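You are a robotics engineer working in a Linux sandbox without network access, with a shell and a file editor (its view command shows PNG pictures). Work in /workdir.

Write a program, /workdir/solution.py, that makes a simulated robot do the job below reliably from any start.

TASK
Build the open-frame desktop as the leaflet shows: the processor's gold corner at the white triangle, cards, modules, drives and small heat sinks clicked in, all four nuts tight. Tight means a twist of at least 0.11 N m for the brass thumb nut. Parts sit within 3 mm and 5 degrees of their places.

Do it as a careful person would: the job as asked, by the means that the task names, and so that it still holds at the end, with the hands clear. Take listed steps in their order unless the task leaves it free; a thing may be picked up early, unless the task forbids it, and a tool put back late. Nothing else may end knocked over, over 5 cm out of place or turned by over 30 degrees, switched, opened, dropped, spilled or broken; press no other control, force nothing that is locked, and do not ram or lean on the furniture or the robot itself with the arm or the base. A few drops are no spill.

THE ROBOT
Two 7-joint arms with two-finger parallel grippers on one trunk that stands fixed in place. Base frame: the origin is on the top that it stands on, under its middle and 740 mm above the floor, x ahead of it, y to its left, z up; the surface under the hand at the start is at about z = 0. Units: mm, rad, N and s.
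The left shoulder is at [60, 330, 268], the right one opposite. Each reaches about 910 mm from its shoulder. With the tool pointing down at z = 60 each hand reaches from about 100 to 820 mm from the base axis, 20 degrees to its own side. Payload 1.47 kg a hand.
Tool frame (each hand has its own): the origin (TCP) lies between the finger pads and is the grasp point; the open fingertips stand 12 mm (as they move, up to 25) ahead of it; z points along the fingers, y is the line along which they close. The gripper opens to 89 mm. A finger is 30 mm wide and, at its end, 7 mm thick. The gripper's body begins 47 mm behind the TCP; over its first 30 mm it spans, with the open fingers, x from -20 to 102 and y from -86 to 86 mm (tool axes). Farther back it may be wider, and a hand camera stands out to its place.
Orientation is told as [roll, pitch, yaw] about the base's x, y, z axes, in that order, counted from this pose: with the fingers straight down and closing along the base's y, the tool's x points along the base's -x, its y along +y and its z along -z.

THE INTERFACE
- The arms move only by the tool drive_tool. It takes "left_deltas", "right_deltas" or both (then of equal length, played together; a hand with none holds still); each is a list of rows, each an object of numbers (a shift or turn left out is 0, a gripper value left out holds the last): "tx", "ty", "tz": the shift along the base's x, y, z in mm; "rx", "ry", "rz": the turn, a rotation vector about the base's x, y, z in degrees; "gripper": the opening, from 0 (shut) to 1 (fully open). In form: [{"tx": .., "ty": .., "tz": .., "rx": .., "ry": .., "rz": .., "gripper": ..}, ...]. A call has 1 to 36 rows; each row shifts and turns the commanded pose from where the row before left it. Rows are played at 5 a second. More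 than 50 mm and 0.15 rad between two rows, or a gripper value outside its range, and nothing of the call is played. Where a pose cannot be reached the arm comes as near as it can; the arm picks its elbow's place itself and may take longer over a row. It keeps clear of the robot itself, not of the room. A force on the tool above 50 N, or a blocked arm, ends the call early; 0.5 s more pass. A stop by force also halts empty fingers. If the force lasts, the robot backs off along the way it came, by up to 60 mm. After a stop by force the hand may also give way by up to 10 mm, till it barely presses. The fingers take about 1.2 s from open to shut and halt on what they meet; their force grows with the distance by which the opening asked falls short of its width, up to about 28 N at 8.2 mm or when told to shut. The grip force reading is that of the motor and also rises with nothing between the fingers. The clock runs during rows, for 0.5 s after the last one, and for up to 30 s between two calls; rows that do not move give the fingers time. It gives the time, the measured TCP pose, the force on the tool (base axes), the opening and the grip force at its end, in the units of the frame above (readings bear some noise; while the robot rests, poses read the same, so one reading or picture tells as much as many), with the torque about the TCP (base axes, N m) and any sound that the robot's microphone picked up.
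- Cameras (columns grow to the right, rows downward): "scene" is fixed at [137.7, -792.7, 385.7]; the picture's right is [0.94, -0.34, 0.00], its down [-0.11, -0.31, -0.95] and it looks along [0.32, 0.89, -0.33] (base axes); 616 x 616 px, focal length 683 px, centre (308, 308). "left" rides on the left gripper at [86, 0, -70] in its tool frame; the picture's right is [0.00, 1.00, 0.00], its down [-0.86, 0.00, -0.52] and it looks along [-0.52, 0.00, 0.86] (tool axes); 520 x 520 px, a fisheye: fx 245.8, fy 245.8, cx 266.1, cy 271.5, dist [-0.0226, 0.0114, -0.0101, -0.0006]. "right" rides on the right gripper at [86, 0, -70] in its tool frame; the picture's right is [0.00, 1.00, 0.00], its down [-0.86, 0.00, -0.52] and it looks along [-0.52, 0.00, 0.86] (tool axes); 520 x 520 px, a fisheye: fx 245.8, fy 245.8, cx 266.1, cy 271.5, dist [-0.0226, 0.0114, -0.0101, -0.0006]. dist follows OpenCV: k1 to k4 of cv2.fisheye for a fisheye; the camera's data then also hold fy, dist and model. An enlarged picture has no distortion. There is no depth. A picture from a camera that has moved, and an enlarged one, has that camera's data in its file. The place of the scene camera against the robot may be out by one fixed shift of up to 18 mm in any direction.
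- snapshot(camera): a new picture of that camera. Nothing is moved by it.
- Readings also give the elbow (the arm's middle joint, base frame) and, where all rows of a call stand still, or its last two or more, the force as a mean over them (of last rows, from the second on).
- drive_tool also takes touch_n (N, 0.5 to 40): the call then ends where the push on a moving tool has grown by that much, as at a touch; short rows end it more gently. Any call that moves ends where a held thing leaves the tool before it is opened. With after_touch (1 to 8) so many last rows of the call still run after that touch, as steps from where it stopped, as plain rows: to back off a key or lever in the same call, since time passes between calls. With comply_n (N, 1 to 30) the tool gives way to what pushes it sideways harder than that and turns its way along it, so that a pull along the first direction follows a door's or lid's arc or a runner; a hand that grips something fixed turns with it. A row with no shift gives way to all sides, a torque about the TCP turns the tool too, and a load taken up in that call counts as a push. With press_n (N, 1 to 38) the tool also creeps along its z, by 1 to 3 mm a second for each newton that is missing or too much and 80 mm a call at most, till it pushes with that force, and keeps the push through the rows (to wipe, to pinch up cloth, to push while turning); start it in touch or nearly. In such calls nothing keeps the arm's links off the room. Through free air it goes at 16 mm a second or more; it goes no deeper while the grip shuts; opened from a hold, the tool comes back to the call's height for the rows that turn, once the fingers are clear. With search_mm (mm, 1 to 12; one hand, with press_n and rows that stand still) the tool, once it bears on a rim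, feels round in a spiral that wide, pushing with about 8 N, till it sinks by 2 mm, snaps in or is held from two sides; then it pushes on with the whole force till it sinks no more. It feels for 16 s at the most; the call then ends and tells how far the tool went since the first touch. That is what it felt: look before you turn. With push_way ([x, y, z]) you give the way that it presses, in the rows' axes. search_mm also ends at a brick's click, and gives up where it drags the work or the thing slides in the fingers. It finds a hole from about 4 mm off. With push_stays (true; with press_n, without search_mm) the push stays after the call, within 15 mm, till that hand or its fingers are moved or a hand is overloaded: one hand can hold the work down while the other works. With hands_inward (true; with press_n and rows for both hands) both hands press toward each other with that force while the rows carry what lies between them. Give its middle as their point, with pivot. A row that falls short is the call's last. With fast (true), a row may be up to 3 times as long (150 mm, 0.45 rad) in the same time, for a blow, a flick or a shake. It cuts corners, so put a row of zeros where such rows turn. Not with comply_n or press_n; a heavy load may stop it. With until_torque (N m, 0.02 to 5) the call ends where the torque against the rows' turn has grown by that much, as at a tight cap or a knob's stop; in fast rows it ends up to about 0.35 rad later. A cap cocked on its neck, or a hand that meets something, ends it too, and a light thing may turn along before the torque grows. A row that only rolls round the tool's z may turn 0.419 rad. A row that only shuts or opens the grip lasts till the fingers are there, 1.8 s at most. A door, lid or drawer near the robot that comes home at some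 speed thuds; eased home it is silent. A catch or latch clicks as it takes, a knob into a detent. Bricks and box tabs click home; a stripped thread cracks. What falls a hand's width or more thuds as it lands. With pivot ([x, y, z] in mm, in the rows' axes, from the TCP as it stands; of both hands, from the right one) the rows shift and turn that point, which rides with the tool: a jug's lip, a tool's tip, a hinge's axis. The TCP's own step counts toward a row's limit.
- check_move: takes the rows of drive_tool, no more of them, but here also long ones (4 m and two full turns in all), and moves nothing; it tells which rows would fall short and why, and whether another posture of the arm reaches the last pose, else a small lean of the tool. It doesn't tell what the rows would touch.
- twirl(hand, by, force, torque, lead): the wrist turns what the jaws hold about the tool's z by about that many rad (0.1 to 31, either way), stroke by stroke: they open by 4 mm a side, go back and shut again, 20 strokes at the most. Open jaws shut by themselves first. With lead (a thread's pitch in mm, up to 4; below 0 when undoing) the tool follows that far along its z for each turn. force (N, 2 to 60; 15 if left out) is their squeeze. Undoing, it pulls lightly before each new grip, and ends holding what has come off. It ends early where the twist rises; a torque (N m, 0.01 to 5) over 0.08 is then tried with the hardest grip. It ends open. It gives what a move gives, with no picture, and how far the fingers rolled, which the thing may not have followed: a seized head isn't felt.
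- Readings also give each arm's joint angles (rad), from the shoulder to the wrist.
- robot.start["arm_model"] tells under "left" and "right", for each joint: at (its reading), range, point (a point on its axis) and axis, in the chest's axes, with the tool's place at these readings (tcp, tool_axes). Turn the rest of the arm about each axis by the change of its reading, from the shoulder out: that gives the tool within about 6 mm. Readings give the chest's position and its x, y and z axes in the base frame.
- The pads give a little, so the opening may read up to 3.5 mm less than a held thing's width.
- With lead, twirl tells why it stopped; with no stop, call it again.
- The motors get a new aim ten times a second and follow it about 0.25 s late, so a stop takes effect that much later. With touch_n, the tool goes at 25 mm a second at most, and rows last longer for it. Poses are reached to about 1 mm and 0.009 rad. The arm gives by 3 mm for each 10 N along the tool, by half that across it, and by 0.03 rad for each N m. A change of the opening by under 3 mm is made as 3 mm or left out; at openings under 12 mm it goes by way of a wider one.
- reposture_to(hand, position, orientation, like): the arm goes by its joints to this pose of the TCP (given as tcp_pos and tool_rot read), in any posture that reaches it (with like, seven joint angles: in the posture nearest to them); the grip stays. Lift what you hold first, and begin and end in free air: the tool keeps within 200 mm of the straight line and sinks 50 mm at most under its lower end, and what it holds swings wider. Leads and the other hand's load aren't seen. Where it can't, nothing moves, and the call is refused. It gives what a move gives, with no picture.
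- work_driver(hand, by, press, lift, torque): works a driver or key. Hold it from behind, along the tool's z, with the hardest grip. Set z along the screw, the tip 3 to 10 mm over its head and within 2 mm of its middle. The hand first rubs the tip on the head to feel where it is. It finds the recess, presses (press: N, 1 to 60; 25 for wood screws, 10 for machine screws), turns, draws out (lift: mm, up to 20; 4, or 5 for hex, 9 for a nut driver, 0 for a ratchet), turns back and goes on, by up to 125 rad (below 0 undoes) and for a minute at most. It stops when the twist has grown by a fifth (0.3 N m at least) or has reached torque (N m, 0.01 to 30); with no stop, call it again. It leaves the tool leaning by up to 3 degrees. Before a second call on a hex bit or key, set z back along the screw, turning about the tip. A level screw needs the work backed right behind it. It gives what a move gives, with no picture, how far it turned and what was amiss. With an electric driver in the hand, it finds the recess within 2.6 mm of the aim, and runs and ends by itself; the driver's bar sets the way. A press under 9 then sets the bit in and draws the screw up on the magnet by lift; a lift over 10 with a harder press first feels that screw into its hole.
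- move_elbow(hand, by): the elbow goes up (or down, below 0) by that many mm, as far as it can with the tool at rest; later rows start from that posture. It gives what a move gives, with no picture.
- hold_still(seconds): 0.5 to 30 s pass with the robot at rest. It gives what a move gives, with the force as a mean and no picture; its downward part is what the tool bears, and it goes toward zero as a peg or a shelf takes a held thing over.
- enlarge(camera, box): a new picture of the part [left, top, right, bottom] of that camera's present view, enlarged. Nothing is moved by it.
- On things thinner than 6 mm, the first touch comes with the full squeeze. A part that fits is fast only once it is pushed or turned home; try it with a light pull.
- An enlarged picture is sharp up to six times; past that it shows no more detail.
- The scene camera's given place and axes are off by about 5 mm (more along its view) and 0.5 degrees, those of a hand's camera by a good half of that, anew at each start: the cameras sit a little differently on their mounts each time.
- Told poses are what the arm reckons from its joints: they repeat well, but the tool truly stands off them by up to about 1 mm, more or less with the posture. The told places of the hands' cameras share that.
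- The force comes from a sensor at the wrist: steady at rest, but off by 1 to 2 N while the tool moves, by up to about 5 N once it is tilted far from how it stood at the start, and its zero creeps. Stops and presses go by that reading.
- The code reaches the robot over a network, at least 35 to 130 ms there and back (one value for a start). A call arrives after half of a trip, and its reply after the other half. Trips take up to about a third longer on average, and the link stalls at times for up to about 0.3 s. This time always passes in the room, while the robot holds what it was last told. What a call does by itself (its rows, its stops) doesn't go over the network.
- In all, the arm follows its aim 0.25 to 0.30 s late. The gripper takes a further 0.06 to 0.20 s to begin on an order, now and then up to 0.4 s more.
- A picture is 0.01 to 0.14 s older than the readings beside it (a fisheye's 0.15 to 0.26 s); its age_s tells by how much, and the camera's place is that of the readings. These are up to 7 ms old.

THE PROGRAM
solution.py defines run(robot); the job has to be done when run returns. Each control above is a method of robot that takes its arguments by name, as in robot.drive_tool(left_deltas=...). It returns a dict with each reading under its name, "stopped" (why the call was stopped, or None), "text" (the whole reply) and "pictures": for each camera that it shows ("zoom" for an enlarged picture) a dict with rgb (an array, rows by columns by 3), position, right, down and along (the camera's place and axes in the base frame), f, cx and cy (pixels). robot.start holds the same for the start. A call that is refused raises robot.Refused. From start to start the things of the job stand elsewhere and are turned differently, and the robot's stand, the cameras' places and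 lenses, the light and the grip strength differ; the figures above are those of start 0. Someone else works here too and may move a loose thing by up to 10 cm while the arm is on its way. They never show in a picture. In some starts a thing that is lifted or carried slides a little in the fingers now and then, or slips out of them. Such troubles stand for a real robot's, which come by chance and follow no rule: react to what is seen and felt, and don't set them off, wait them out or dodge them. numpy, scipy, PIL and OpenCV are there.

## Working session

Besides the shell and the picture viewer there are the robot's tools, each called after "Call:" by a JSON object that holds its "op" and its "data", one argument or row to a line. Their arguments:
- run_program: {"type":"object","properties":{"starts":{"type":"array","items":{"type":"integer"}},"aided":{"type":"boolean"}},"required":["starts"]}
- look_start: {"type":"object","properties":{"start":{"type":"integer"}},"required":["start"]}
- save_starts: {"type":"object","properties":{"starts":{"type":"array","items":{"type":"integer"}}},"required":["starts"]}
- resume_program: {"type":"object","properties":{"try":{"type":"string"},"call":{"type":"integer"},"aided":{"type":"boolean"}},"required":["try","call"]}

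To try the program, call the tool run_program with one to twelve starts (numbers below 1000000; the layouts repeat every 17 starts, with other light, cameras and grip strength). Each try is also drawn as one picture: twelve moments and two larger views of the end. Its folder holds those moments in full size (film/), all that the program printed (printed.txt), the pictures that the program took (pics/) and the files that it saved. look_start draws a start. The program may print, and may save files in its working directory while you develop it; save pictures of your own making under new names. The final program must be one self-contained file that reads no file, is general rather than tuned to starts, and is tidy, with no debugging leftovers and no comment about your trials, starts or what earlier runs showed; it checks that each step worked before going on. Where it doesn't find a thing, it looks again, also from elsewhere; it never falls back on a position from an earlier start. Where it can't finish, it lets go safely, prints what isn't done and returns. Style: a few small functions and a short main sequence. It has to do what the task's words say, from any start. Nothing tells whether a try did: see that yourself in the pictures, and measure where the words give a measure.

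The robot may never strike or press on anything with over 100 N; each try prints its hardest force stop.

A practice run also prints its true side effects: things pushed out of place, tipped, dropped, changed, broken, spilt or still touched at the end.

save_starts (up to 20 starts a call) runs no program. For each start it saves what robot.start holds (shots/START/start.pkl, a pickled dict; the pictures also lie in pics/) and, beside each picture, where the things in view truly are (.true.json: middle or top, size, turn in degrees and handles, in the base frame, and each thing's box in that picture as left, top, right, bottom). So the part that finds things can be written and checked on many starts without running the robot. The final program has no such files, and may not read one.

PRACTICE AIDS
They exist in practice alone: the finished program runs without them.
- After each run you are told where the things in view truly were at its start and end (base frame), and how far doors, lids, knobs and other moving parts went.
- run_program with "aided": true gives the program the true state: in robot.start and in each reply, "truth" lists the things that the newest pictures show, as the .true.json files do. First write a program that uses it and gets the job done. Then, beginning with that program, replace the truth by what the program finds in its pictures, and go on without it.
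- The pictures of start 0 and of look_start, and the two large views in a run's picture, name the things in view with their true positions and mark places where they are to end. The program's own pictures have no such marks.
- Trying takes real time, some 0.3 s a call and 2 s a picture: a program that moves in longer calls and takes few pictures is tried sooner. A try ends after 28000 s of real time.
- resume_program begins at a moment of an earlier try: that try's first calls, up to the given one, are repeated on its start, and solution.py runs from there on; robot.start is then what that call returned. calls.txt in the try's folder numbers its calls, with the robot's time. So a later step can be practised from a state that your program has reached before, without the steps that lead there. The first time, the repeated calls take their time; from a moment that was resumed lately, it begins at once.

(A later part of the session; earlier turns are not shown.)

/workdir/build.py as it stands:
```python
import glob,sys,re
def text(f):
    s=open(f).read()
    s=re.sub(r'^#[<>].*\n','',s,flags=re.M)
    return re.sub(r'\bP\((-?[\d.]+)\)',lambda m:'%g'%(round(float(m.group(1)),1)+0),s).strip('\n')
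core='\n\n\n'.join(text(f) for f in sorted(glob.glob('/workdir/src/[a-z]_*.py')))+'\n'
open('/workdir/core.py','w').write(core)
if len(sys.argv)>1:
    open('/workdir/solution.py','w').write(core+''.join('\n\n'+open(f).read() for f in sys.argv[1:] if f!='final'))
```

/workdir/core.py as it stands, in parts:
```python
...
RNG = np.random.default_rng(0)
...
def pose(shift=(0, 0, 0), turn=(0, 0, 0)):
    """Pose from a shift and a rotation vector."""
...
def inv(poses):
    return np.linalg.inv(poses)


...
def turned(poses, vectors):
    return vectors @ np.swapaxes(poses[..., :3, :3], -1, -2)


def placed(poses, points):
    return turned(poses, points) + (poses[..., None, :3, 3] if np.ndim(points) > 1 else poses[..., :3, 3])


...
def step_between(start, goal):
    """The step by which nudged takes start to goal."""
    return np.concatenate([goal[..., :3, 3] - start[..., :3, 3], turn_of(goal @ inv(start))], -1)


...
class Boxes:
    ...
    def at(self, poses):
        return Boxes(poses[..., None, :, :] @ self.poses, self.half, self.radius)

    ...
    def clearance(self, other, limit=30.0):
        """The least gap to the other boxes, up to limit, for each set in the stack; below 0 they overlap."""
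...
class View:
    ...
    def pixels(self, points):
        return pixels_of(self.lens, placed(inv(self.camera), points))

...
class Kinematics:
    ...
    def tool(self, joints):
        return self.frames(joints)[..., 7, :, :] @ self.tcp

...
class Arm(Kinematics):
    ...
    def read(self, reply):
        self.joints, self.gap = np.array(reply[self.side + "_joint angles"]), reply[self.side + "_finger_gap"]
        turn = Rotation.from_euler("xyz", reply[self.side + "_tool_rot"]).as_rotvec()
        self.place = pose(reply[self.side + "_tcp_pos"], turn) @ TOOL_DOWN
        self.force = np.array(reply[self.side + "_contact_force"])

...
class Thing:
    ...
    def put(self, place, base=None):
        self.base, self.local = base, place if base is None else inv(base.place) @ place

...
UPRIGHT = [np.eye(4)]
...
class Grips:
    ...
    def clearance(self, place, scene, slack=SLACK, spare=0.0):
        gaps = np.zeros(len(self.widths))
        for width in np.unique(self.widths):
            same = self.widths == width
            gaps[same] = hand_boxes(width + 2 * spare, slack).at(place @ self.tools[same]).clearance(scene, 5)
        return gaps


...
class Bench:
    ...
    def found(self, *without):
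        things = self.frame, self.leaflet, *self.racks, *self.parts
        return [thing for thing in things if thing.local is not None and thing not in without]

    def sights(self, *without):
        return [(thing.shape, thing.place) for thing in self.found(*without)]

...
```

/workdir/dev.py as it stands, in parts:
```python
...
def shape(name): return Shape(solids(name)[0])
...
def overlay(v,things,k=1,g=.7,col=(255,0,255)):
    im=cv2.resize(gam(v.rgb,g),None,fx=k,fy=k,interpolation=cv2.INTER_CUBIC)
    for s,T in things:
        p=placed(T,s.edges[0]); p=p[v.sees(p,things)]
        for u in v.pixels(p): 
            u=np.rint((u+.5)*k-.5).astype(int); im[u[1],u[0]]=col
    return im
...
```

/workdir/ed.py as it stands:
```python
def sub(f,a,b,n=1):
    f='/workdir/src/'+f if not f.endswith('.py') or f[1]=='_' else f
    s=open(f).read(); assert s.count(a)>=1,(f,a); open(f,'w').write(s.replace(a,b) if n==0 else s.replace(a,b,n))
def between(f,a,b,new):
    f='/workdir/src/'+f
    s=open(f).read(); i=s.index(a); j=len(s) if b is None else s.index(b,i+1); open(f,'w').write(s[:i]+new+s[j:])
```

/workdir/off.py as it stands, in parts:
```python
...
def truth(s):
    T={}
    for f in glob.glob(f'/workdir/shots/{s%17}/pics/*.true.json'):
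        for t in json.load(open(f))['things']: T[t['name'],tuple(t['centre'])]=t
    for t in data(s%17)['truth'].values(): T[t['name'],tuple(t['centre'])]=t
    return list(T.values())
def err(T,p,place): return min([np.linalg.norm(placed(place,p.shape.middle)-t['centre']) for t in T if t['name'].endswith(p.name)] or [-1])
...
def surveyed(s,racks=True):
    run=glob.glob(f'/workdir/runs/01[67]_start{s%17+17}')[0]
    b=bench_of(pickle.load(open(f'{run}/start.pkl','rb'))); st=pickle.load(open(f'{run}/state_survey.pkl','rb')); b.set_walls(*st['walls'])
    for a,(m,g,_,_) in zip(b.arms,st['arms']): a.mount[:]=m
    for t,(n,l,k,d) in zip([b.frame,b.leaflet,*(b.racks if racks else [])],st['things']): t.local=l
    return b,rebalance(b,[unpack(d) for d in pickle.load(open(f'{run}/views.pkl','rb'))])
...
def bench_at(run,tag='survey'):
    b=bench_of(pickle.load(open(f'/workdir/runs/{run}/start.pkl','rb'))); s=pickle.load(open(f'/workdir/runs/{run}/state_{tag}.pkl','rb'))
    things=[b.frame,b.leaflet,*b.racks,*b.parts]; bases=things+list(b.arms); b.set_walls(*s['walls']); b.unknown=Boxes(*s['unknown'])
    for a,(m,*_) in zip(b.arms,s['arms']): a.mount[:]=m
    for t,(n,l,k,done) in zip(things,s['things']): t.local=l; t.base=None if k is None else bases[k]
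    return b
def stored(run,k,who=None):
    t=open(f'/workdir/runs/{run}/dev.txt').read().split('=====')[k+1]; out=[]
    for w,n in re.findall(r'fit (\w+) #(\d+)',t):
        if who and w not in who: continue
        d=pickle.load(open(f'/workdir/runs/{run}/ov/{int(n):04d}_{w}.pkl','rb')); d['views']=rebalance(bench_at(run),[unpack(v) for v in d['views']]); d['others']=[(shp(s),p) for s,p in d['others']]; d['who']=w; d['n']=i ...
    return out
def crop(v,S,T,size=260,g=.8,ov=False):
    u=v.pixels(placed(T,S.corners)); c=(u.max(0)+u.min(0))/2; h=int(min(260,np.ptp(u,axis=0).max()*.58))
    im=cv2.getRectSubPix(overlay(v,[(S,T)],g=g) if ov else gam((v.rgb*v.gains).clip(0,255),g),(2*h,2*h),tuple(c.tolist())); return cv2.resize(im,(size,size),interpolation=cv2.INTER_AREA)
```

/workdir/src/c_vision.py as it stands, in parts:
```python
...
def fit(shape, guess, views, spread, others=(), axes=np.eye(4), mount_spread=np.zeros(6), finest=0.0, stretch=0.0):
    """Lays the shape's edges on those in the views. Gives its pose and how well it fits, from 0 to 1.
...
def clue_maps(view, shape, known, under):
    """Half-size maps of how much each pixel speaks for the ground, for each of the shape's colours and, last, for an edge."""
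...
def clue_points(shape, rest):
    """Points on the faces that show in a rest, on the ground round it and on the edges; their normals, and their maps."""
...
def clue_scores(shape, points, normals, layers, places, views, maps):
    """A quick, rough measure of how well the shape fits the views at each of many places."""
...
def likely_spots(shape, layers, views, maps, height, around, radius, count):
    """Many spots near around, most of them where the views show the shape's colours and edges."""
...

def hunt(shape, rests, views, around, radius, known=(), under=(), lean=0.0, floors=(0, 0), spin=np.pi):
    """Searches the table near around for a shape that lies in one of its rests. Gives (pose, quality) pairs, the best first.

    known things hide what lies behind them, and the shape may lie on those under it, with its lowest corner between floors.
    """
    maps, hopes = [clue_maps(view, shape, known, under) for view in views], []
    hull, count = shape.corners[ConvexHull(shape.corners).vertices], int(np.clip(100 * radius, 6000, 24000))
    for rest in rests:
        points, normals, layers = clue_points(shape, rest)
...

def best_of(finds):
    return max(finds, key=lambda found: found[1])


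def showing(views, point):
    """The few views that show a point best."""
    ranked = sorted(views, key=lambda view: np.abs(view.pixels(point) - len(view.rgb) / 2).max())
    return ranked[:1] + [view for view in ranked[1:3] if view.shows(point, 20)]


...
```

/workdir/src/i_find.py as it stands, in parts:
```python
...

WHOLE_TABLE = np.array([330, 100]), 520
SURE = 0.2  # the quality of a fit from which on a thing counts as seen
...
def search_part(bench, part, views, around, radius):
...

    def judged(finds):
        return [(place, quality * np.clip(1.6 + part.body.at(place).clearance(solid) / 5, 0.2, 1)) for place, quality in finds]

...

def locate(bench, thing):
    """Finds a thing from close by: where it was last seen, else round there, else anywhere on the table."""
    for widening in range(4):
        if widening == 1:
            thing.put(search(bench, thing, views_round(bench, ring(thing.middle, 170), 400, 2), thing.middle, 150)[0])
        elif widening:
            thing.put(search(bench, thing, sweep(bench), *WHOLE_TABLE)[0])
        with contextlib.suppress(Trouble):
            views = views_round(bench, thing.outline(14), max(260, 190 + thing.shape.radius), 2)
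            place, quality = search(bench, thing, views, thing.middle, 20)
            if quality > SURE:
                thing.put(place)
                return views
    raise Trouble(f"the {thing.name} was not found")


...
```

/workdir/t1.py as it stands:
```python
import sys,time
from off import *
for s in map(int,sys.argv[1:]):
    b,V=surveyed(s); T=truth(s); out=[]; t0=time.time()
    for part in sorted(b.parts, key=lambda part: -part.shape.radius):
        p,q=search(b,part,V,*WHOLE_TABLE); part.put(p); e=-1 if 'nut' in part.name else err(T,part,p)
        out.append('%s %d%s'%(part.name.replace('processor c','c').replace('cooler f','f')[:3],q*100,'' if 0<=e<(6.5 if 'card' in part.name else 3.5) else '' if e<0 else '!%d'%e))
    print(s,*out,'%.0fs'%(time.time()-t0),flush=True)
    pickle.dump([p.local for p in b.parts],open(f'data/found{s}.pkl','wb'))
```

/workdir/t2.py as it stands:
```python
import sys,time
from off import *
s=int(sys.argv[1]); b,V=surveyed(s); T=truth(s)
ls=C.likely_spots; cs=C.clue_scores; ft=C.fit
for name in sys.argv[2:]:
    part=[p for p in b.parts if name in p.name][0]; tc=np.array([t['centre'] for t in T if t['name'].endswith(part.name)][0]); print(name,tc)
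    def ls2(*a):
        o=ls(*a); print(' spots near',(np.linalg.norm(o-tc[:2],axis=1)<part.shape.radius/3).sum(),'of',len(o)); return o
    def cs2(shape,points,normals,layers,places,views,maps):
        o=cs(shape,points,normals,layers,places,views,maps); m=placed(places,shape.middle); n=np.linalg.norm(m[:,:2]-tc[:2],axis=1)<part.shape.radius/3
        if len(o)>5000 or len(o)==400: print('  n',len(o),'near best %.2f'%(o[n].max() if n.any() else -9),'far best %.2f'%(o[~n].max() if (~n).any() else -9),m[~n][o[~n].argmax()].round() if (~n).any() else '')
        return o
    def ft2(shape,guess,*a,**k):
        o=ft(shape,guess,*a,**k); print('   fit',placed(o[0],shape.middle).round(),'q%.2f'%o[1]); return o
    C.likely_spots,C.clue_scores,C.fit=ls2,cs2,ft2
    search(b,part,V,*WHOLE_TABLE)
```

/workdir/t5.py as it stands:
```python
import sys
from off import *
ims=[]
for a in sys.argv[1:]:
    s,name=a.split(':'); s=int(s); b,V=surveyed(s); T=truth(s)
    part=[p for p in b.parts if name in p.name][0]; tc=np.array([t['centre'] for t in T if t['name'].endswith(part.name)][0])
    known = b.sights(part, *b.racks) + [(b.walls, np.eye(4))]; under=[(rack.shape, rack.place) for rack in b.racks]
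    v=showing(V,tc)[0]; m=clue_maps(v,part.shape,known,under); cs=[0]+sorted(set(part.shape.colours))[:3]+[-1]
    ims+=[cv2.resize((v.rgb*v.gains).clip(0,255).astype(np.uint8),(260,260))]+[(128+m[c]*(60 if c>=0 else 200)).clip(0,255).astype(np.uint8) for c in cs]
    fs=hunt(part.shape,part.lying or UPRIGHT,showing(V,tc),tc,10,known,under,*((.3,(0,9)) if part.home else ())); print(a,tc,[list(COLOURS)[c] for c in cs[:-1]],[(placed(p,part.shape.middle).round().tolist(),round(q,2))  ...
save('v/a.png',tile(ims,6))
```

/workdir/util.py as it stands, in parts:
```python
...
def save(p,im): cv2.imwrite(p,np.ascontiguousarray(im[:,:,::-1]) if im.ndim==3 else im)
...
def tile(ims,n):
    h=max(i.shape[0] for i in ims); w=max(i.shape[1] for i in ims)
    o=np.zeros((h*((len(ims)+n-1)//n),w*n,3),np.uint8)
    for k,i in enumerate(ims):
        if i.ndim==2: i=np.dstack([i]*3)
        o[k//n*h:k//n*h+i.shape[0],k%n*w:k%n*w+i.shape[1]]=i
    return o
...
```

```bash
cd /workdir && export OMP_NUM_THREADS=1 OPENBLAS_NUM_THREADS=1 && sed -i 's/def cs2(shape,points,normals,layers,places,views,maps):/def cs2(shape,points,normals,layers,places,views,maps):/; s/    search(b,part,V,\*WHOLE_TABLE)/    for p,l in zip(b.parts,pickle.load(open(f"data\/found{s}.pkl","rb"))): p.local=l if p.shape.radius>part.shape.radius else None\n    C.search(b,part,V,*WHOLE_TABLE)/' t2.py; sed -i "s/print('   fit',placed(o\[0\],shape.middle).round(),'q%.2f'%o\[1\])/print('f',placed(o[0],shape.middle).round().astype(int),'%.2f'%o[1],end='; ')/" t2.py; (python3 t2.py 7 fan; python3 t2.py 14 regul; python3 t2.py 5 regul )> o1.txt & (python3 t2.py 1 network; python3 t2.py 6 graph) > o2.txt; wait; cat o1.txt o2.txt; sed -i 's/\[list(COLOURS)\[c\] for c in cs\[:-1\]\],.*/[list(COLOURS)[c] for c in cs[:-1]])/' t5.py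; python3 t5.py 7:fan 14:regul 1:net
```

```text
fan [  48. -107.    8.]
 spots near 538 of 24000
  n 24000 near best 1.28 far best 1.36 [ 59. -94.   8.]
  n 400 near best 1.46 far best 1.48 [  59. -116.    8.]
f [  62 -113    8] 0.17; f [ 60 -96   7] 0.16; f [  62 -119    8] 0.18; f [ 54 -92   8] 0.19; f [  62 -119    8] 0.17; f [ 53 -92   7] 0.19; f [ 57 -92   7] 0.18; f [ 54 -92   8] 0.19; f [ 54 -92   7] 0.20; regul [ 287. -362.    8.]
 spots near 259 of 24000
  n 24000 near best 1.45 far best 1.80 [256. 460.  11.]
  n 400 near best -9.00 far best 1.86 [258. 460.  11.]
 spots near 203 of 24000
  n 24000 near best 1.51 far best 1.90 [ 453. -248.    8.]
  n 400 near best 1.66 far best 1.96 [ 453. -249.    8.]
f [ 456 -251    8] 0.18; f [ 452 -247    8] 0.14; f [258 460  11] 0.18; f [ 449 -249   11] 0.13; f [588 546  11] 0.28; f [258 460  11] 0.19; f [589 546  11] 0.30; f [589 546  11] 0.29; f [590 546  11] 0.27; f [590 546  11] 0.27; regul [ 369. -252.    8.]
 spots near 326 of 24000
  n 24000 near best 1.60 far best 1.79 [ 520. -129.   11.]
  n 400 near best 1.65 far best 1.90 [ 520. -129.   11.]
 spots near 308 of 24000
  n 24000 near best 1.61 far best 1.89 [ 523. -127.    8.]
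  n 400 near best 1.71 far best 2.10 [ 522. -129.    8.]
f [ 521 -129    8] 0.16; f [ 523 -129    8] 0.30; f [ 523 -129   11] 0.25; f [ 376 -242    8] 0.36; f [ 523 -129   11] 0.23; f [ 375 -249    8] 0.36; f [ 379 -247    8] 0.35; f [ 374 -248    8] 0.34; f [ 378 -247    8] 0.40; f [ 379 -246    8] 0.34; network [381. 667.   8.]
f [364 604  44] 0.06;  spots near 0 of 24000
  n 24000 near best -9.00 far best 0.97 [391. 531.  38.]
  n 400 near best -9.00 far best 1.22 [ 109. -153.   45.]
f [ 112 -152   45] 0.03; f [ 459 -322   32] 0.14; f [ 652 -401   37] 0.04; f [ 497 -291   39] 0.07; f [213 -57  43] 0.07; f [ 460 -322   32] 0.13; f [ 459 -320   31] 0.07; f [ 460 -324   32] 0.10; f [ 460 -319   31] 0.10;  spots near 0 of 24000
  n 24000 near best -9.00 far best 0.43 [ 398. -386.   20.]
  n 400 near best -9.00 far best 0.76 [374. 613.  12.]
 spots near 0 of 24000
  n 24000 near best -9.00 far best 0.63 [380. 621.  15.]
  n 400 near best -9.00 far best 0.86 [270. -12.  46.]
f [272  -9  47] 0.07; f [380 624  14] 0.07; f [357 637  23] 0.08; f [373 610  12] 0.06; f [396 629  13] 0.06; f [356 604  33] 0.05; f [364 641  24] 0.08; f [362 639  24] 0.08; f [361 630  23] 0.08; f [353 629  22] 0.08; graph [388. 491.  27.]
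f [348 457  44] 0.10;  spots near 1093 of 24000
  n 24000 near best 0.13 far best 0.64 [576. 577.  46.]
  n 400 near best -9.00 far best 0.90 [ 311. -375.   45.]
f [ 310 -374   45] 0.13; f [ 318 -335   44] 0.20; f [540 573  49] 0.19; f [572 575  38] 0.12; f [ 15 230  37] 0.11; f [ 316 -333   43] 0.23; f [ 322 -334   44] 0.22; f [ 318 -326   44] 0.21; f [ 318 -336   43] 0.20;  spots near 1294 of 24000
  n 24000 near best 1.04 far best 0.78 [444. 515.  19.]
  n 400 near best 1.36 far best 1.11 [443. 514.  36.]
 spots near 1322 of 24000
  n 24000 near best 0.81 far best 0.94 [ 283. -331.   20.]
  n 400 near best 1.06 far best 1.32 [ 284. -310.   20.]
f [385 485  25] 0.13; f [ 283 -315   19] 0.16; f [444 517  37] 0.09; f [ 277 -332   23] 0.16; f [407 485  41] 0.09; f [ 73 555  20] 0.08; f [ 272 -330   23] 0.17; f [ 276 -326   22] 0.18; f [ 278 -321   22] 0.18; f [ 280 -329   20] 0.20; 7:fan [  48. -107.    8.] ['table', 'black', 'white', 'dark']
14:regul [ 287. -362.    8.] ['table', 'black']
1:net [381. 667.   8.] ['table', 'grey', 'black', 'green']
```

View /workdir/v/a.png

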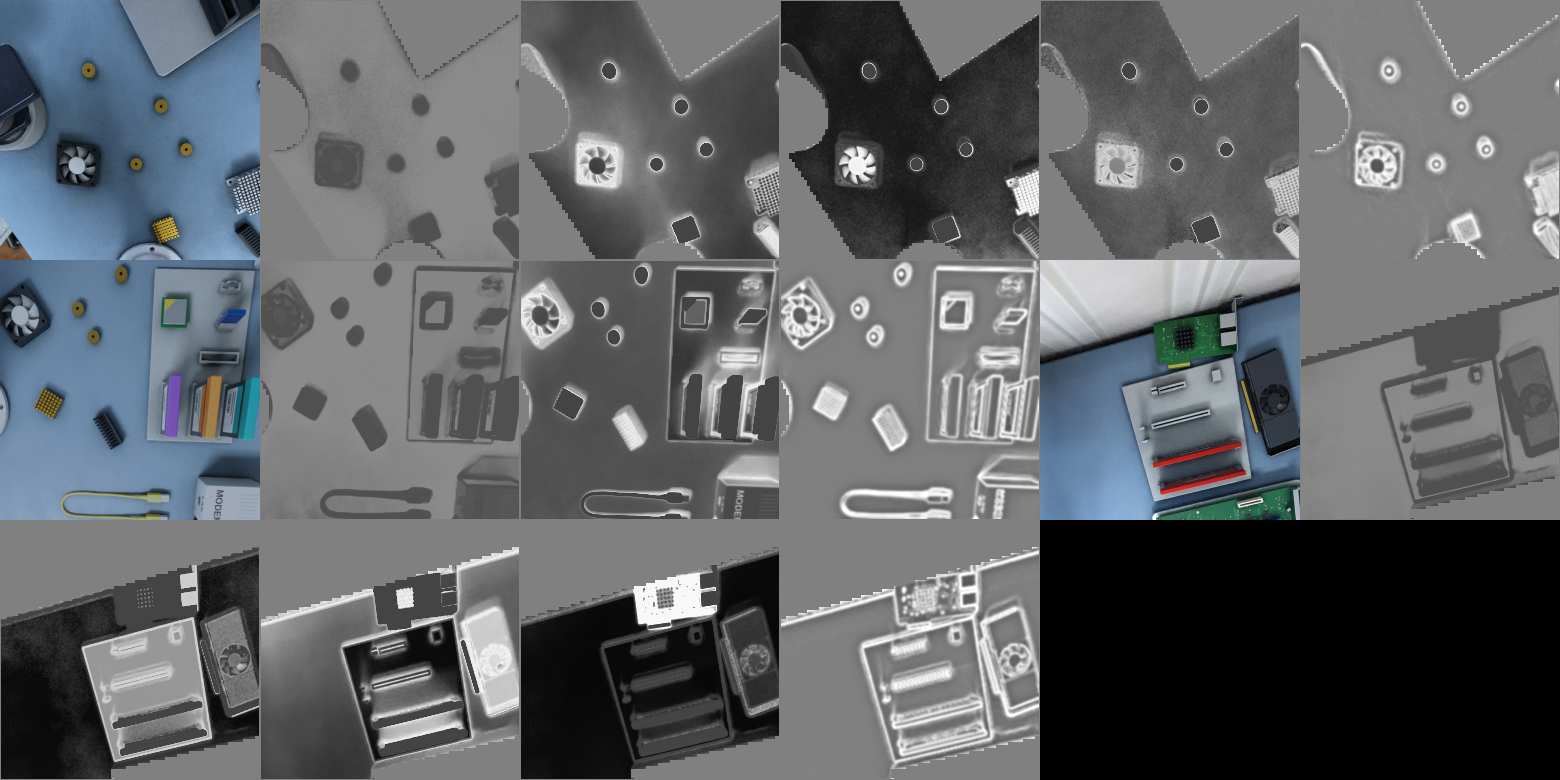

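```bash
cd /workdir && export OMP_NUM_THREADS=1 OPENBLAS_NUM_THREADS=1 && python3 - <<'E'
from ed import *
between('c_vision.py','def hunt(','def best_of(','''def hunt(shape, rests, views, around, radius, known=(), under=(), lean=0.0, floors=(0, 0), spin=np.pi, credit=lambda places: 1):
    """Searches the table near around for a shape that lies in one of its rests. Gives (pose, quality) pairs, the best first.

    known things hide what lies behind them, and the shape may lie on those under it, with its lowest corner between floors.
    credit tells how well places are possible, from 0 to 1.
    """
    maps, hopes = [clue_maps(view, shape, known, under) for view in views], []
    hull, count = shape.corners[ConvexHull(shape.corners).vertices], int(np.clip(100 * radius, 6000, 24000))
    for rest in rests:
        points, normals, layers = clue_points(shape, rest)
        middle = points[layers != 0].mean(0)

        def places_of(states):
            places = pose(states[:, :3], states[:, 3:] * [1, 1, 0]) @ pose(turn=states[:, 3:] * Z) @ rest
            places[:, 2, 3] = np.clip(states[:, 2], *floors) - turned(places, hull - middle)[..., 2].min(1)
            return places @ pose(-middle)

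        height = np.mean(floors) - turned(rest, hull - middle)[:, 2].min()
        states = np.c_[likely_spots(shape, layers, views, maps, height, around, radius, count),
                       RNG.uniform((floors[0], -lean / 2, -lean / 2, -spin), (floors[1], lean / 2, lean / 2, spin), (count, 4))]
        jitter = np.array([shape.radius / 8, shape.radius / 8, np.ptp(floors) / 2, lean / 2, lean / 2, spin / 16])
        for keep in (80, 50, 30, 20, 12, 8, 5):
            scores = clue_scores(shape, points, normals, layers, places_of(states), views, maps)
            best = peaks(states, scores, shape.radius / 3, 2 * keep)
            scores = scores[best] + credit(places_of(states[best])) - 1
            order = np.argsort(-scores)[:keep]
            scores, best = scores[order], states[best[order]]
            states = np.repeat(best, 50, 0)
            states += jitter * RNG.normal(size=states.shape) * RNG.random((len(states), 1)) * (np.arange(len(states)) % 50 > 0)[:, None]
            jitter *= 0.75
        hopes += zip(scores, places_of(best))
    spread = np.array([2.5, 2.5, 0.3 + np.ptp(floors) / 4, 0.003 + lean / 3, 0.003 + lean / 3, 0.06])

    def fitted(place, wider=1.0):
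        place, quality = fit(shape, place, showing(views, placed(place, shape.middle)), spread * [wider, wider, 1, 1, 1, wider ** 0.5],
                             [*known, *under], finest=0.35)
        return place, quality * credit(place)

    finds = [fitted(place) for _, place in sorted(hopes, key=lambda hope: -hope[0])[:7]]
    for wider in (5, 3, 4, 2):
        finds.append(fitted(best_of(finds)[0], wider))
    return sorted(finds, key=lambda found: -found[1])


def peaks(states, scores, apart, count):
    """The best states that differ in place or turn."""
    best, scores = [], scores.copy()
    while len(best) < count and scores.max() > -99:
        best.append(scores.argmax())
        offsets = states - states[best[-1]]
        scores[(np.hypot(*offsets.T[:2]) < apart) & (np.cos(offsets[:, 5]) > 0.85)] = -99
    return np.array(best)


''')
between('i_find.py','    def judged(finds):','def locate(','''    def credit(places):
        return np.clip(1.8 + part.body.at(places).clearance(solid, 0) / 5, 0.2, 1)

    def hunted(rests, *leeway):
        return hunt(part.shape, rests, views, around, radius, known, under, *leeway, credit=credit)[0]

    if part.home is None:
        return hunted(UPRIGHT + part.lying)
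    home, finds = part.home[0].place @ pose(part.home[1]), []
    if np.linalg.norm(placed(home, part.shape.middle)[:2] - around[:2]) < 1.5 * radius:
        finds.append(fit(part.shape, home, showing(views, home[:3, 3]), np.array([1.2, 1.2, 0.4, 0.04, 0.04, 0.02]), known + under))
    if not finds or finds[0][1] < 0.24:
        finds += [hunted(UPRIGHT, 0.15, (0, 9)), hunted(part.lying or UPRIGHT, 0.3, (0, 9))]
    return best_of(finds)


''')
sub('i_find.py','np.array([330, 100]), 520','np.array([330, 110]), 600')
E
python3 build.py; (python3 t1.py 0 1 3 4 5 16 > o1.txt 2>&1 & python3 t1.py 6 7 8 14 15 12 > o2.txt 2>&1; wait); cat o1.txt o2.txt
```

```text
0 gra 68 net 47 mem 40 mem 51 ora 41 tea 51 pur 43 coo 56 fan 60 pow 62 reg 63 pro 51 chi 61 fla 51 coi 46 thu 79 thu 76 thu 79 thu 76 62s
1 gra 70 net 56 mem 43 mem 47 ora 40 tea 42 pur 33 coo 52 fan 43 pow 30 reg 56 pro 49 chi 64 fla 49 coi 41 thu 76 thu 74 thu 67 thu 75 62s
3 gra 69 net 53 mem 39 mem 48 ora 21 tea 36 pur 35 coo 61 fan 54 pow 33 reg 75 pro 47 chi 50 fla 56 coi 37 thu 74 thu 76 thu 78 thu 80 61s
4 gra 67 net 22 mem 43 mem 55 ora 38 tea 48 pur 34 coo 52 fan 54 pow 34 reg 62 pro 49 chi 69 fla 63 coi 40 thu 78 thu 75 thu 76 thu 76 55s
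5 gra 68 net 42 mem 56 mem 47 ora 29 tea 51 pur 29 coo 67 fan 60 pow 59 reg 54 pro 51 chi 65 fla 53 coi 46 thu 78 thu 77 thu 78 thu 78 45s
16 gra 62 net 56 mem 39 mem 39 ora 38 tea 46 pur 27 coo 59 fan 50 pow 32 reg 70 pro 47 chi 66 fla 53 coi 41 thu 70 thu 77 thu 76 thu 73 62s
6 gra 21!823 net 40 mem 39 mem 43 ora 39 tea 42 pur 41 coo 67 fan 54 pow 39 reg 22!5 pro 56 chi 65 fla 69 coi 51 thu 83 thu 76 thu 78 thu 73 64s
7 gra 66 net 54 mem 40 mem 46 ora 31 tea 40 pur 34 coo 66 fan 57 pow 65 reg 51 pro 55 chi 69 fla 48 coi 54 thu 79 thu 77 thu 77 thu 84 73s
8 gra 68 net 45 mem 54 mem 61 ora 39 tea 44 pur 32 coo 54 fan 58 pow 24 reg 67 pro 56 chi 64 fla 50 coi 39 thu 81 thu 73 thu 78 thu 67 51s
14 gra 58 net 45 mem 42 mem 40 ora 36 tea 42 pur 28 coo 56 fan 56 pow 56 reg 65 pro 53 chi 67 fla 50 coi 31 thu 80 thu 71 thu 70 thu 71 53s
15 gra 69 net 15!282 mem 48 mem 51 ora 43 tea 44 pur 38 coo 55 fan 54 pow 31 reg 62 pro 49 chi 65 fla 48 coi 50 thu 72 thu 75 thu 77 thu 75 55s
12 gra 56 net 50 mem 35 mem 44 ora 31 tea 39 pur 39 coo 68 fan 61 pow 34 reg 59 pro 54 chi 58 fla 65 coi 59 thu 79 thu 80 thu 77 thu 70 56s
```

```bash
cd /workdir && export OMP_NUM_THREADS=1 OPENBLAS_NUM_THREADS=1 && cat > t3.py <<'E'
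import sys,collections
from off import *
R=collections.defaultdict(list); ims=[]
for s in range(17):
    b,V=surveyed(s); T=truth(s)
    for p in sorted(b.parts,key=lambda p:-p.shape.radius):
        if not p.home: continue
        h=p.home[0].place@pose(p.home[1]); e=err(T,p,h); there=e<7
        o,q=fit(p.shape,h,showing(V,h[:3,3]),np.array([1.2,1.2,.4,.04,.04,.02]),b.sights(p))
        if there: p.put(o)
        R[p.name,there].append(round(q*100))
        if s==3 and p.name[:3] in('ora','pur','pow','coi','fla','mem'):
            v=showing(V[15:],p.middle)[0]; ims.append(crop(v,p.shape,o,ov=False)); ims.append(None); ims[-1]=(p,v,o)
    if s==3:
        for k in range(1,len(ims),2):
            p,v,o=ims[k]; u=v.pixels(placed(o,p.shape.corners)); c=(u.max(0)+u.min(0))/2; h=int(np.ptp(u,axis=0).max()*.58)
            ims[k]=cv2.resize(cv2.getRectSubPix(overlay(v,b.sights(),k=3),(6*h,6*h),tuple((3*c+1).tolist())),(260,260),interpolation=cv2.INTER_AREA)
        save('v/a.png',tile(ims[2:],6))
for k,v in sorted(R.items()): print(k,sorted(v))
E
python3 t3.py
```

```text
('coin cell', np.True_) [32, 37, 39, 40, 41, 41, 42, 43, 45, 46, 47, 47, 50, 51, 52, 55, 59]
('flash module', np.True_) [46, 47, 48, 48, 48, 49, 51, 53, 53, 54, 54, 58, 58, 63, 63, 68, 70]
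('graphics card', np.False_) [10, 15, 17, 19, 20, 21, 21]
('graphics card', np.True_) [54, 56, 57, 66, 67, 67, 68, 69, 70, 73]
('memory stick', np.True_) [33, 33, 37, 38, 39, 39, 39, 40, 40, 41, 42, 42, 42, 42, 43, 43, 43, 46, 47, 47, 47, 48, 48, 49, 49, 49, 49, 51, 51, 51, 53, 56, 56, 59]
('network card', np.False_) [4, 5, 5, 5, 5, 6, 6, 6, 7, 7, 7, 7, 8, 9]
('network card', np.True_) [33, 43, 46]
('orange disk drive', np.True_) [27, 30, 30, 32, 33, 33, 36, 36, 37, 38, 39, 40, 41, 42, 43, 44, 49]
('power module', np.False_) [12, 15, 16, 16, 16, 19]
('power module', np.True_) [29, 32, 32, 32, 32, 35, 36, 37, 38, 39, 43]
('processor', np.True_) [47, 48, 49, 49, 49, 50, 51, 51, 51, 51, 52, 54, 54, 55, 55, 56, 56]
('purple disk drive', np.True_) [26, 27, 29, 30, 32, 33, 34, 35, 35, 35, 35, 37, 37, 38, 40, 42, 44]
('teal disk drive', np.True_) [36, 38, 38, 40, 42, 42, 42, 43, 43, 44, 46, 46, 47, 49, 49, 53, 54]
```

View /workdir/v/a.png

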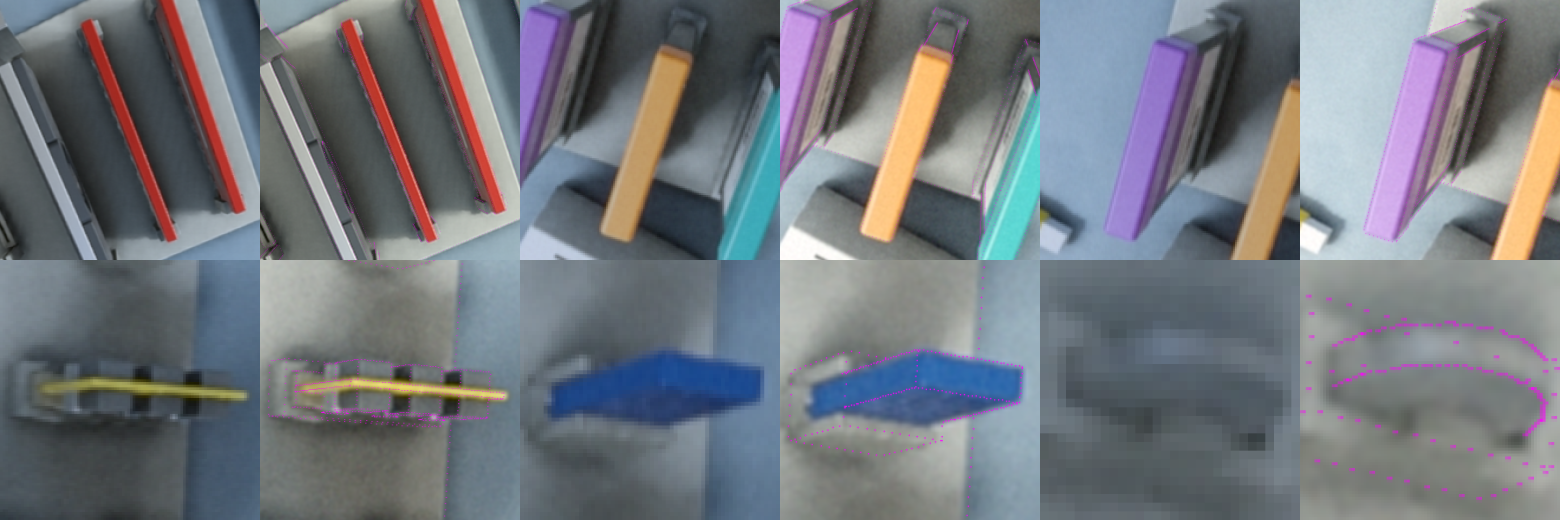

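```bash
cd /workdir && export OMP_NUM_THREADS=1 OPENBLAS_NUM_THREADS=1 && cat > t4.py <<'E'
import sys
from off import *
np.set_printoptions(linewidth=200,precision=1,suppress=True)
for run in sys.argv[1:]:
    b=bench_at(run); n=len(open(f'runs/{run}/dev.txt').read().split('====='))-1
    for k in range(n):
        D=stored(run,k,('take','check_hold')); p=b.parts[k]; S=p.shape; st=.003+.5/S.radius; out=[]; local=None; c=pose(S.middle)
        for i,d in enumerate(D[:4]):
            v=d['views'][0]; tool=v.riders[0][1]; others=[(s,t) for s,t in d['others']]
            if d['who']=='take':
                if i: break
                g=d['guess']; o,q=fit(S,g,[v],np.array([1.5,1.5,.4,.015,.015,.03]),others,stretch=st); dd=step_between(g@c,o@c); out.append('T%d %s'%(q*100,dd[:3]@tool[:3,:3])); corr=inv(d['out'][0])@o
            else:
                g=d['guess']@corr if local is None else tool@local
                o,q=fit(S,g,[v],np.array([.8,.4,1.5,.012,.05,.012]),others,tool,stretch=st); dd=step_between(g@c,o@c); local=inv(tool)@o
                out.append('h%d %s %.1f'%(q*100,dd[:3]@tool[:3,:3],57*dd[3:]@tool[:3,1]))
        if out: print(run[9:],k,p.name[:7],*out)
E
python3 t4.py 014_start0 014_start12 > o1.txt & python3 t4.py 014_start2 > o2.txt; wait; cat o1.txt o2.txt | sed 's/\[ */[/g; s/  */ /g'
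```

```text
0 0 process T54 [-0.3 -0.6 -0. ] h34 [0.3 -0.9 1. ] 0.3 h32 [-0. -0.1 0.4] 0.3 h34 [-0.2 -0. 0.2] -1.0
0 1 chipset T61 [-0.1 -0.1 0. ] h53 [0. -0. 0.3] -0.2 h42 [0.1 -0.4 0.2] -0.0 h39 [-0.1 -0.1 -0.2] -0.1
0 3 process T27 [0.3 -0.6 0.1] h24 [-0.6 -0. -0.3] -0.2 h27 [-0.2 -0.1 0. ] -0.3 h27 [-0.2 -0.3 0.2] -0.3
0 4 cooler T43 [0.7 -0.3 -0.1] h42 [0.5 -0.2 1.5] -0.3 h43 [-0.1 -0.4 -0.3] 0.1 h44 [0.1 -0. 0.1] 0.0
0 5 thumb n T61 [-0.1 -0.2 -0. ] h53 [0.4 0. 1. ] 1.2 h60 [0. -0.4 -0.4] -0.3 h59 [0. -0.1 -0.3] 0.1
0 6 thumb n T64 [0.4 -1.1 0. ] h61 [0.2 -0.1 0.4] 0.5 h58 [0.2 -0.3 0.2] 0.2 h57 [0. 0. -0.3] 0.3
0 7 thumb n T66 [0.1 -1.1 0. ] h61 [0.2 -0.4 0.3] 0.2 h59 [-0. 0.1 -0.5] 0.3 h57 [0.2 -0.2 0.3] -0.0
0 8 thumb n T36 [0. 0.1 -0. ] h21 [0.3 0.3 0.5] 0.3 h24 [-0. 0.1 -0.4] 0.2 h20 [0.2 0.1 0.3] -0.0
0 9 memory T51 [0.7 -0.1 0.1] h49 [0. -0.6 0.7] 0.3 h38 [0.1 -0. 0. ] 0.1 h37 [-0.1 0.3 0.4] -0.2
0 10 memory T47 [0.5 -0.5 0.1] h47 [0.1 -0.3 0.6] 0.3 h42 [-0.1 -0.2 -0.5] 0.6 h40 [0.1 0.3 0.4] -0.5
0 11 power m T44 [0.5 -0.5 0. ] h34 [-0.1 0.3 0.4] -0.7 h40 [-0.3 0. -0.2] -0.1
12 0 process T52 [-0.9 -0.7 -0. ]
12 1 chipset T58 [-0.2 -0.1 0.1] h46 [-0.2 -0.7 -0.1] 0.0 h33 [0.4 0.4 1. ] 5.8 h30 [0.1 -0.1 0.1] 0.0
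12 2 regulat T46 [1.2 0.4 0.1] h43 [-0. 0.4 1. ] -0.8 h31 [-0.2 -1.1 -0.4] -0.3 h27 [-0. 0.4 0.4] 0.3
12 4 cooler T36 [0.6 -1. 0.1] h33 [-0. -0.4 0.8] -0.0 h32 [-0.2 -0.1 0. ] -0.1 h35 [-0. 0. 0.3] 0.0
12 5 thumb n T64 [0.4 0.2 0. ] h59 [0.5 -0.5 1.2] 0.4 h17 [0.2 -0.2 0.1] 0.2 h18 [0.1 -0.4 -0. ] 0.0
12 6 thumb n T67 [1.2 -0.9 0. ] h59 [0.2 -0.3 0.2] 0.2 h49 [0.1 0.1 0. ] 0.3 h51 [0. 0. -0.3] 0.3
12 7 thumb n T59 [0.2 -0.3 -0.1] h55 [0.4 -0.4 0.6] 0.3 h63 [0.4 1.5 0.9] 0.1
2 0 process T54 [-0.8 0.8 -0. ] h36 [0.2 -0.7 1.3] 0.8 h30 [-0.2 -0.3 0.4] 0.2 h29 [-0.3 0. 0.2] -0.5
2 1 chipset T52 [0.2 0.1 -0. ] h45 [-0. -0.7 0.5] 0.0 h41 [-0.4 0.1 -0.3] 0.0 h39 [-0.1 0.1 0.5] 0.0
2 2 regulat T64 [0.2 -0.2 0. ] h58 [-0. -0.3 0.8] -0.2 h51 [-0. -0.8 0.7] 0.1
2 3 process T28 [-1.4 1. 0.1] h46 [-0.5 0.1 1.9] 2.2 h49 [-0.7 0.2 0.3] 0.1 h48 [-0.3 -0. 0.9] -0.0
2 4 cooler T40 [1.5 -1.1 0.1] h37 [-0.1 -0.1 1.1] 0.0 h42 [-0.3 0.3 -0. ] 0.1 h41 [-0.3 0.2 -0.1] -0.0
2 5 thumb n T40 [0.4 0. 0. ] h24 [0.5 -0.6 1.3] 1.0 h43 [-0.1 -0.1 -0.4] 0.2 h33 [0.1 -0.1 0.1] 0.1
2 6 thumb n T61 [0.7 -0.5 0. ] h58 [0. -0.9 0. ] 0.3 h32 [0.1 0.2 0.1] 0.5 h31 [0. 0.1 0. ] -0.0
2 7 thumb n T38 [0.5 0.2 0. ] h33 [0.4 -0.6 0.9] 1.1 h43 [0.2 -0.3 0.2] 0.2 h37 [-0. 0.3 -0.3] -0.0
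2 8 thumb n T62 [1.6 -0.4 0.1] h61 [0.6 -0.2 1.5] 0.7 h59 [-0.1 0.6 -0.5] 0.1 h51 [0. -0. -0.1] -0.6
2 9 memory T60 [0.6 -0.2 -0. ] h46 [-0.3 0.5 1.1] -0.1 h49 [-0.5 0.3 -1. ] 1.1 h45 [0. -0.3 -0.1] 0.2
2 10 memory T56 [0. -0.3 -0. ] h47 [-0.1 0.5 1. ] -0.8 h46 [-0.1 0.4 -0.9] 1.3 h38 [-0.1 0.2 0.1] -0.5
2 11 power m T43 [1. -0.3 0.1] h38 [-0. -0.3 0.7] -1.6 h31 [-0.1 0.2 0.3] 0.3 h29 [-0.1 -0.3 0.2] 0.9
2 12 flash m T49 [0.4 2. -0.1] h42 [-0.2 0.7 0.5] 0.1 h40 [0.2 -0.5 0.6] 1.1 h42 [0. 0.1 -0.1] -0.0
2 14 network T46 [0.3 0.4 0.1] h33 [0.4 0.4 -0.1] 1.3 h37 [-0.3 0.1 -0.1] -0.9 h34 [-0.1 0. 0.1] 0.2
2 15 graphic T53 [0.2 0.2 0.1]
2 16 orange T51 [2.8 -0.6 0.1] h37 [-1. 0.6 0.2] -1.1 h21 [0.1 -0.7 1.2] -0.1 h24 [-0.2 -0.1 0.1] 0.0
2 17 teal di T52 [2.2 -0.6 0.1] h34 [-0.8 0.6 0.6] -0.4 h16 [0.4 -0.2 1.4] -0.0 h16 [-0.2 -0.2 0.1] 0.0
2 18 purple T54 [1.8 0. 0.1] h31 [-1.1 0.3 -0.7] -2.1 h21 [0.2 -0.7 1.3] -0.1 h21 [0.6 0.2 0.3] 1.3
```

```bash
cd /workdir && export OMP_NUM_THREADS=1 OPENBLAS_NUM_THREADS=1 && python3 - <<'E'
from off import *
ims=[]
for run,k,idx in (('014_start0',3,(0,2)),('014_start2',3,(0,)),('014_start2',16,(0,))):
    D=stored(run,k,('take','check_hold')); p=bench_at(run).parts[k]
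    for i in idx:
        d=D[i]; v=d['views'][0]; fs=[fit(p.shape,d['guess'],[v],np.array([w,w,.4,.015,.015,.03]),d['others'],stretch=.014) for w in (1.5,4,8,12)]; print([(round(q,2),step_between(d['guess'],o)[:3].round(1).tolist()) for o,q in fs])
        o=best_of(fs)[0]; o=fit(p.shape,o,[v],np.array([1,1,1,.015,.015,.03]),d['others'])[0]; ims.append(cv2.resize(overlay(v,[(p.shape,o)]),(390,390),interpolation=cv2.INTER_AREA))
save('v/a.png',tile(ims,4))
E
```

```text
[(np.float64(0.3), [0.8, -0.3, -0.1]), (np.float64(0.23), [0.7, -0.1, -0.0]), (np.float64(0.24), [0.8, -0.1, -0.0]), (np.float64(0.25), [0.6, 0.1, -0.0])]
[(np.float64(0.27), [-0.1, 0.2, 0.1]), (np.float64(0.28), [-0.2, 0.0, 0.0]), (np.float64(0.3), [-0.0, 0.1, 0.0]), (np.float64(0.31), [-0.0, 0.0, 0.0])]
[(np.float64(0.5), [0.2, -1.2, -0.2]), (np.float64(0.23), [1.5, -1.6, -0.1]), (np.float64(0.26), [1.6, -1.3, -0.1]), (np.float64(0.23), [1.4, -1.7, -0.1])]
[(np.float64(0.54), [2.2, -5.0, -0.1]), (np.float64(0.49), [2.4, -5.5, -0.0]), (np.float64(0.51), [2.4, -5.4, -0.0]), (np.float64(0.49), [2.3, -5.5, -0.0])]
```

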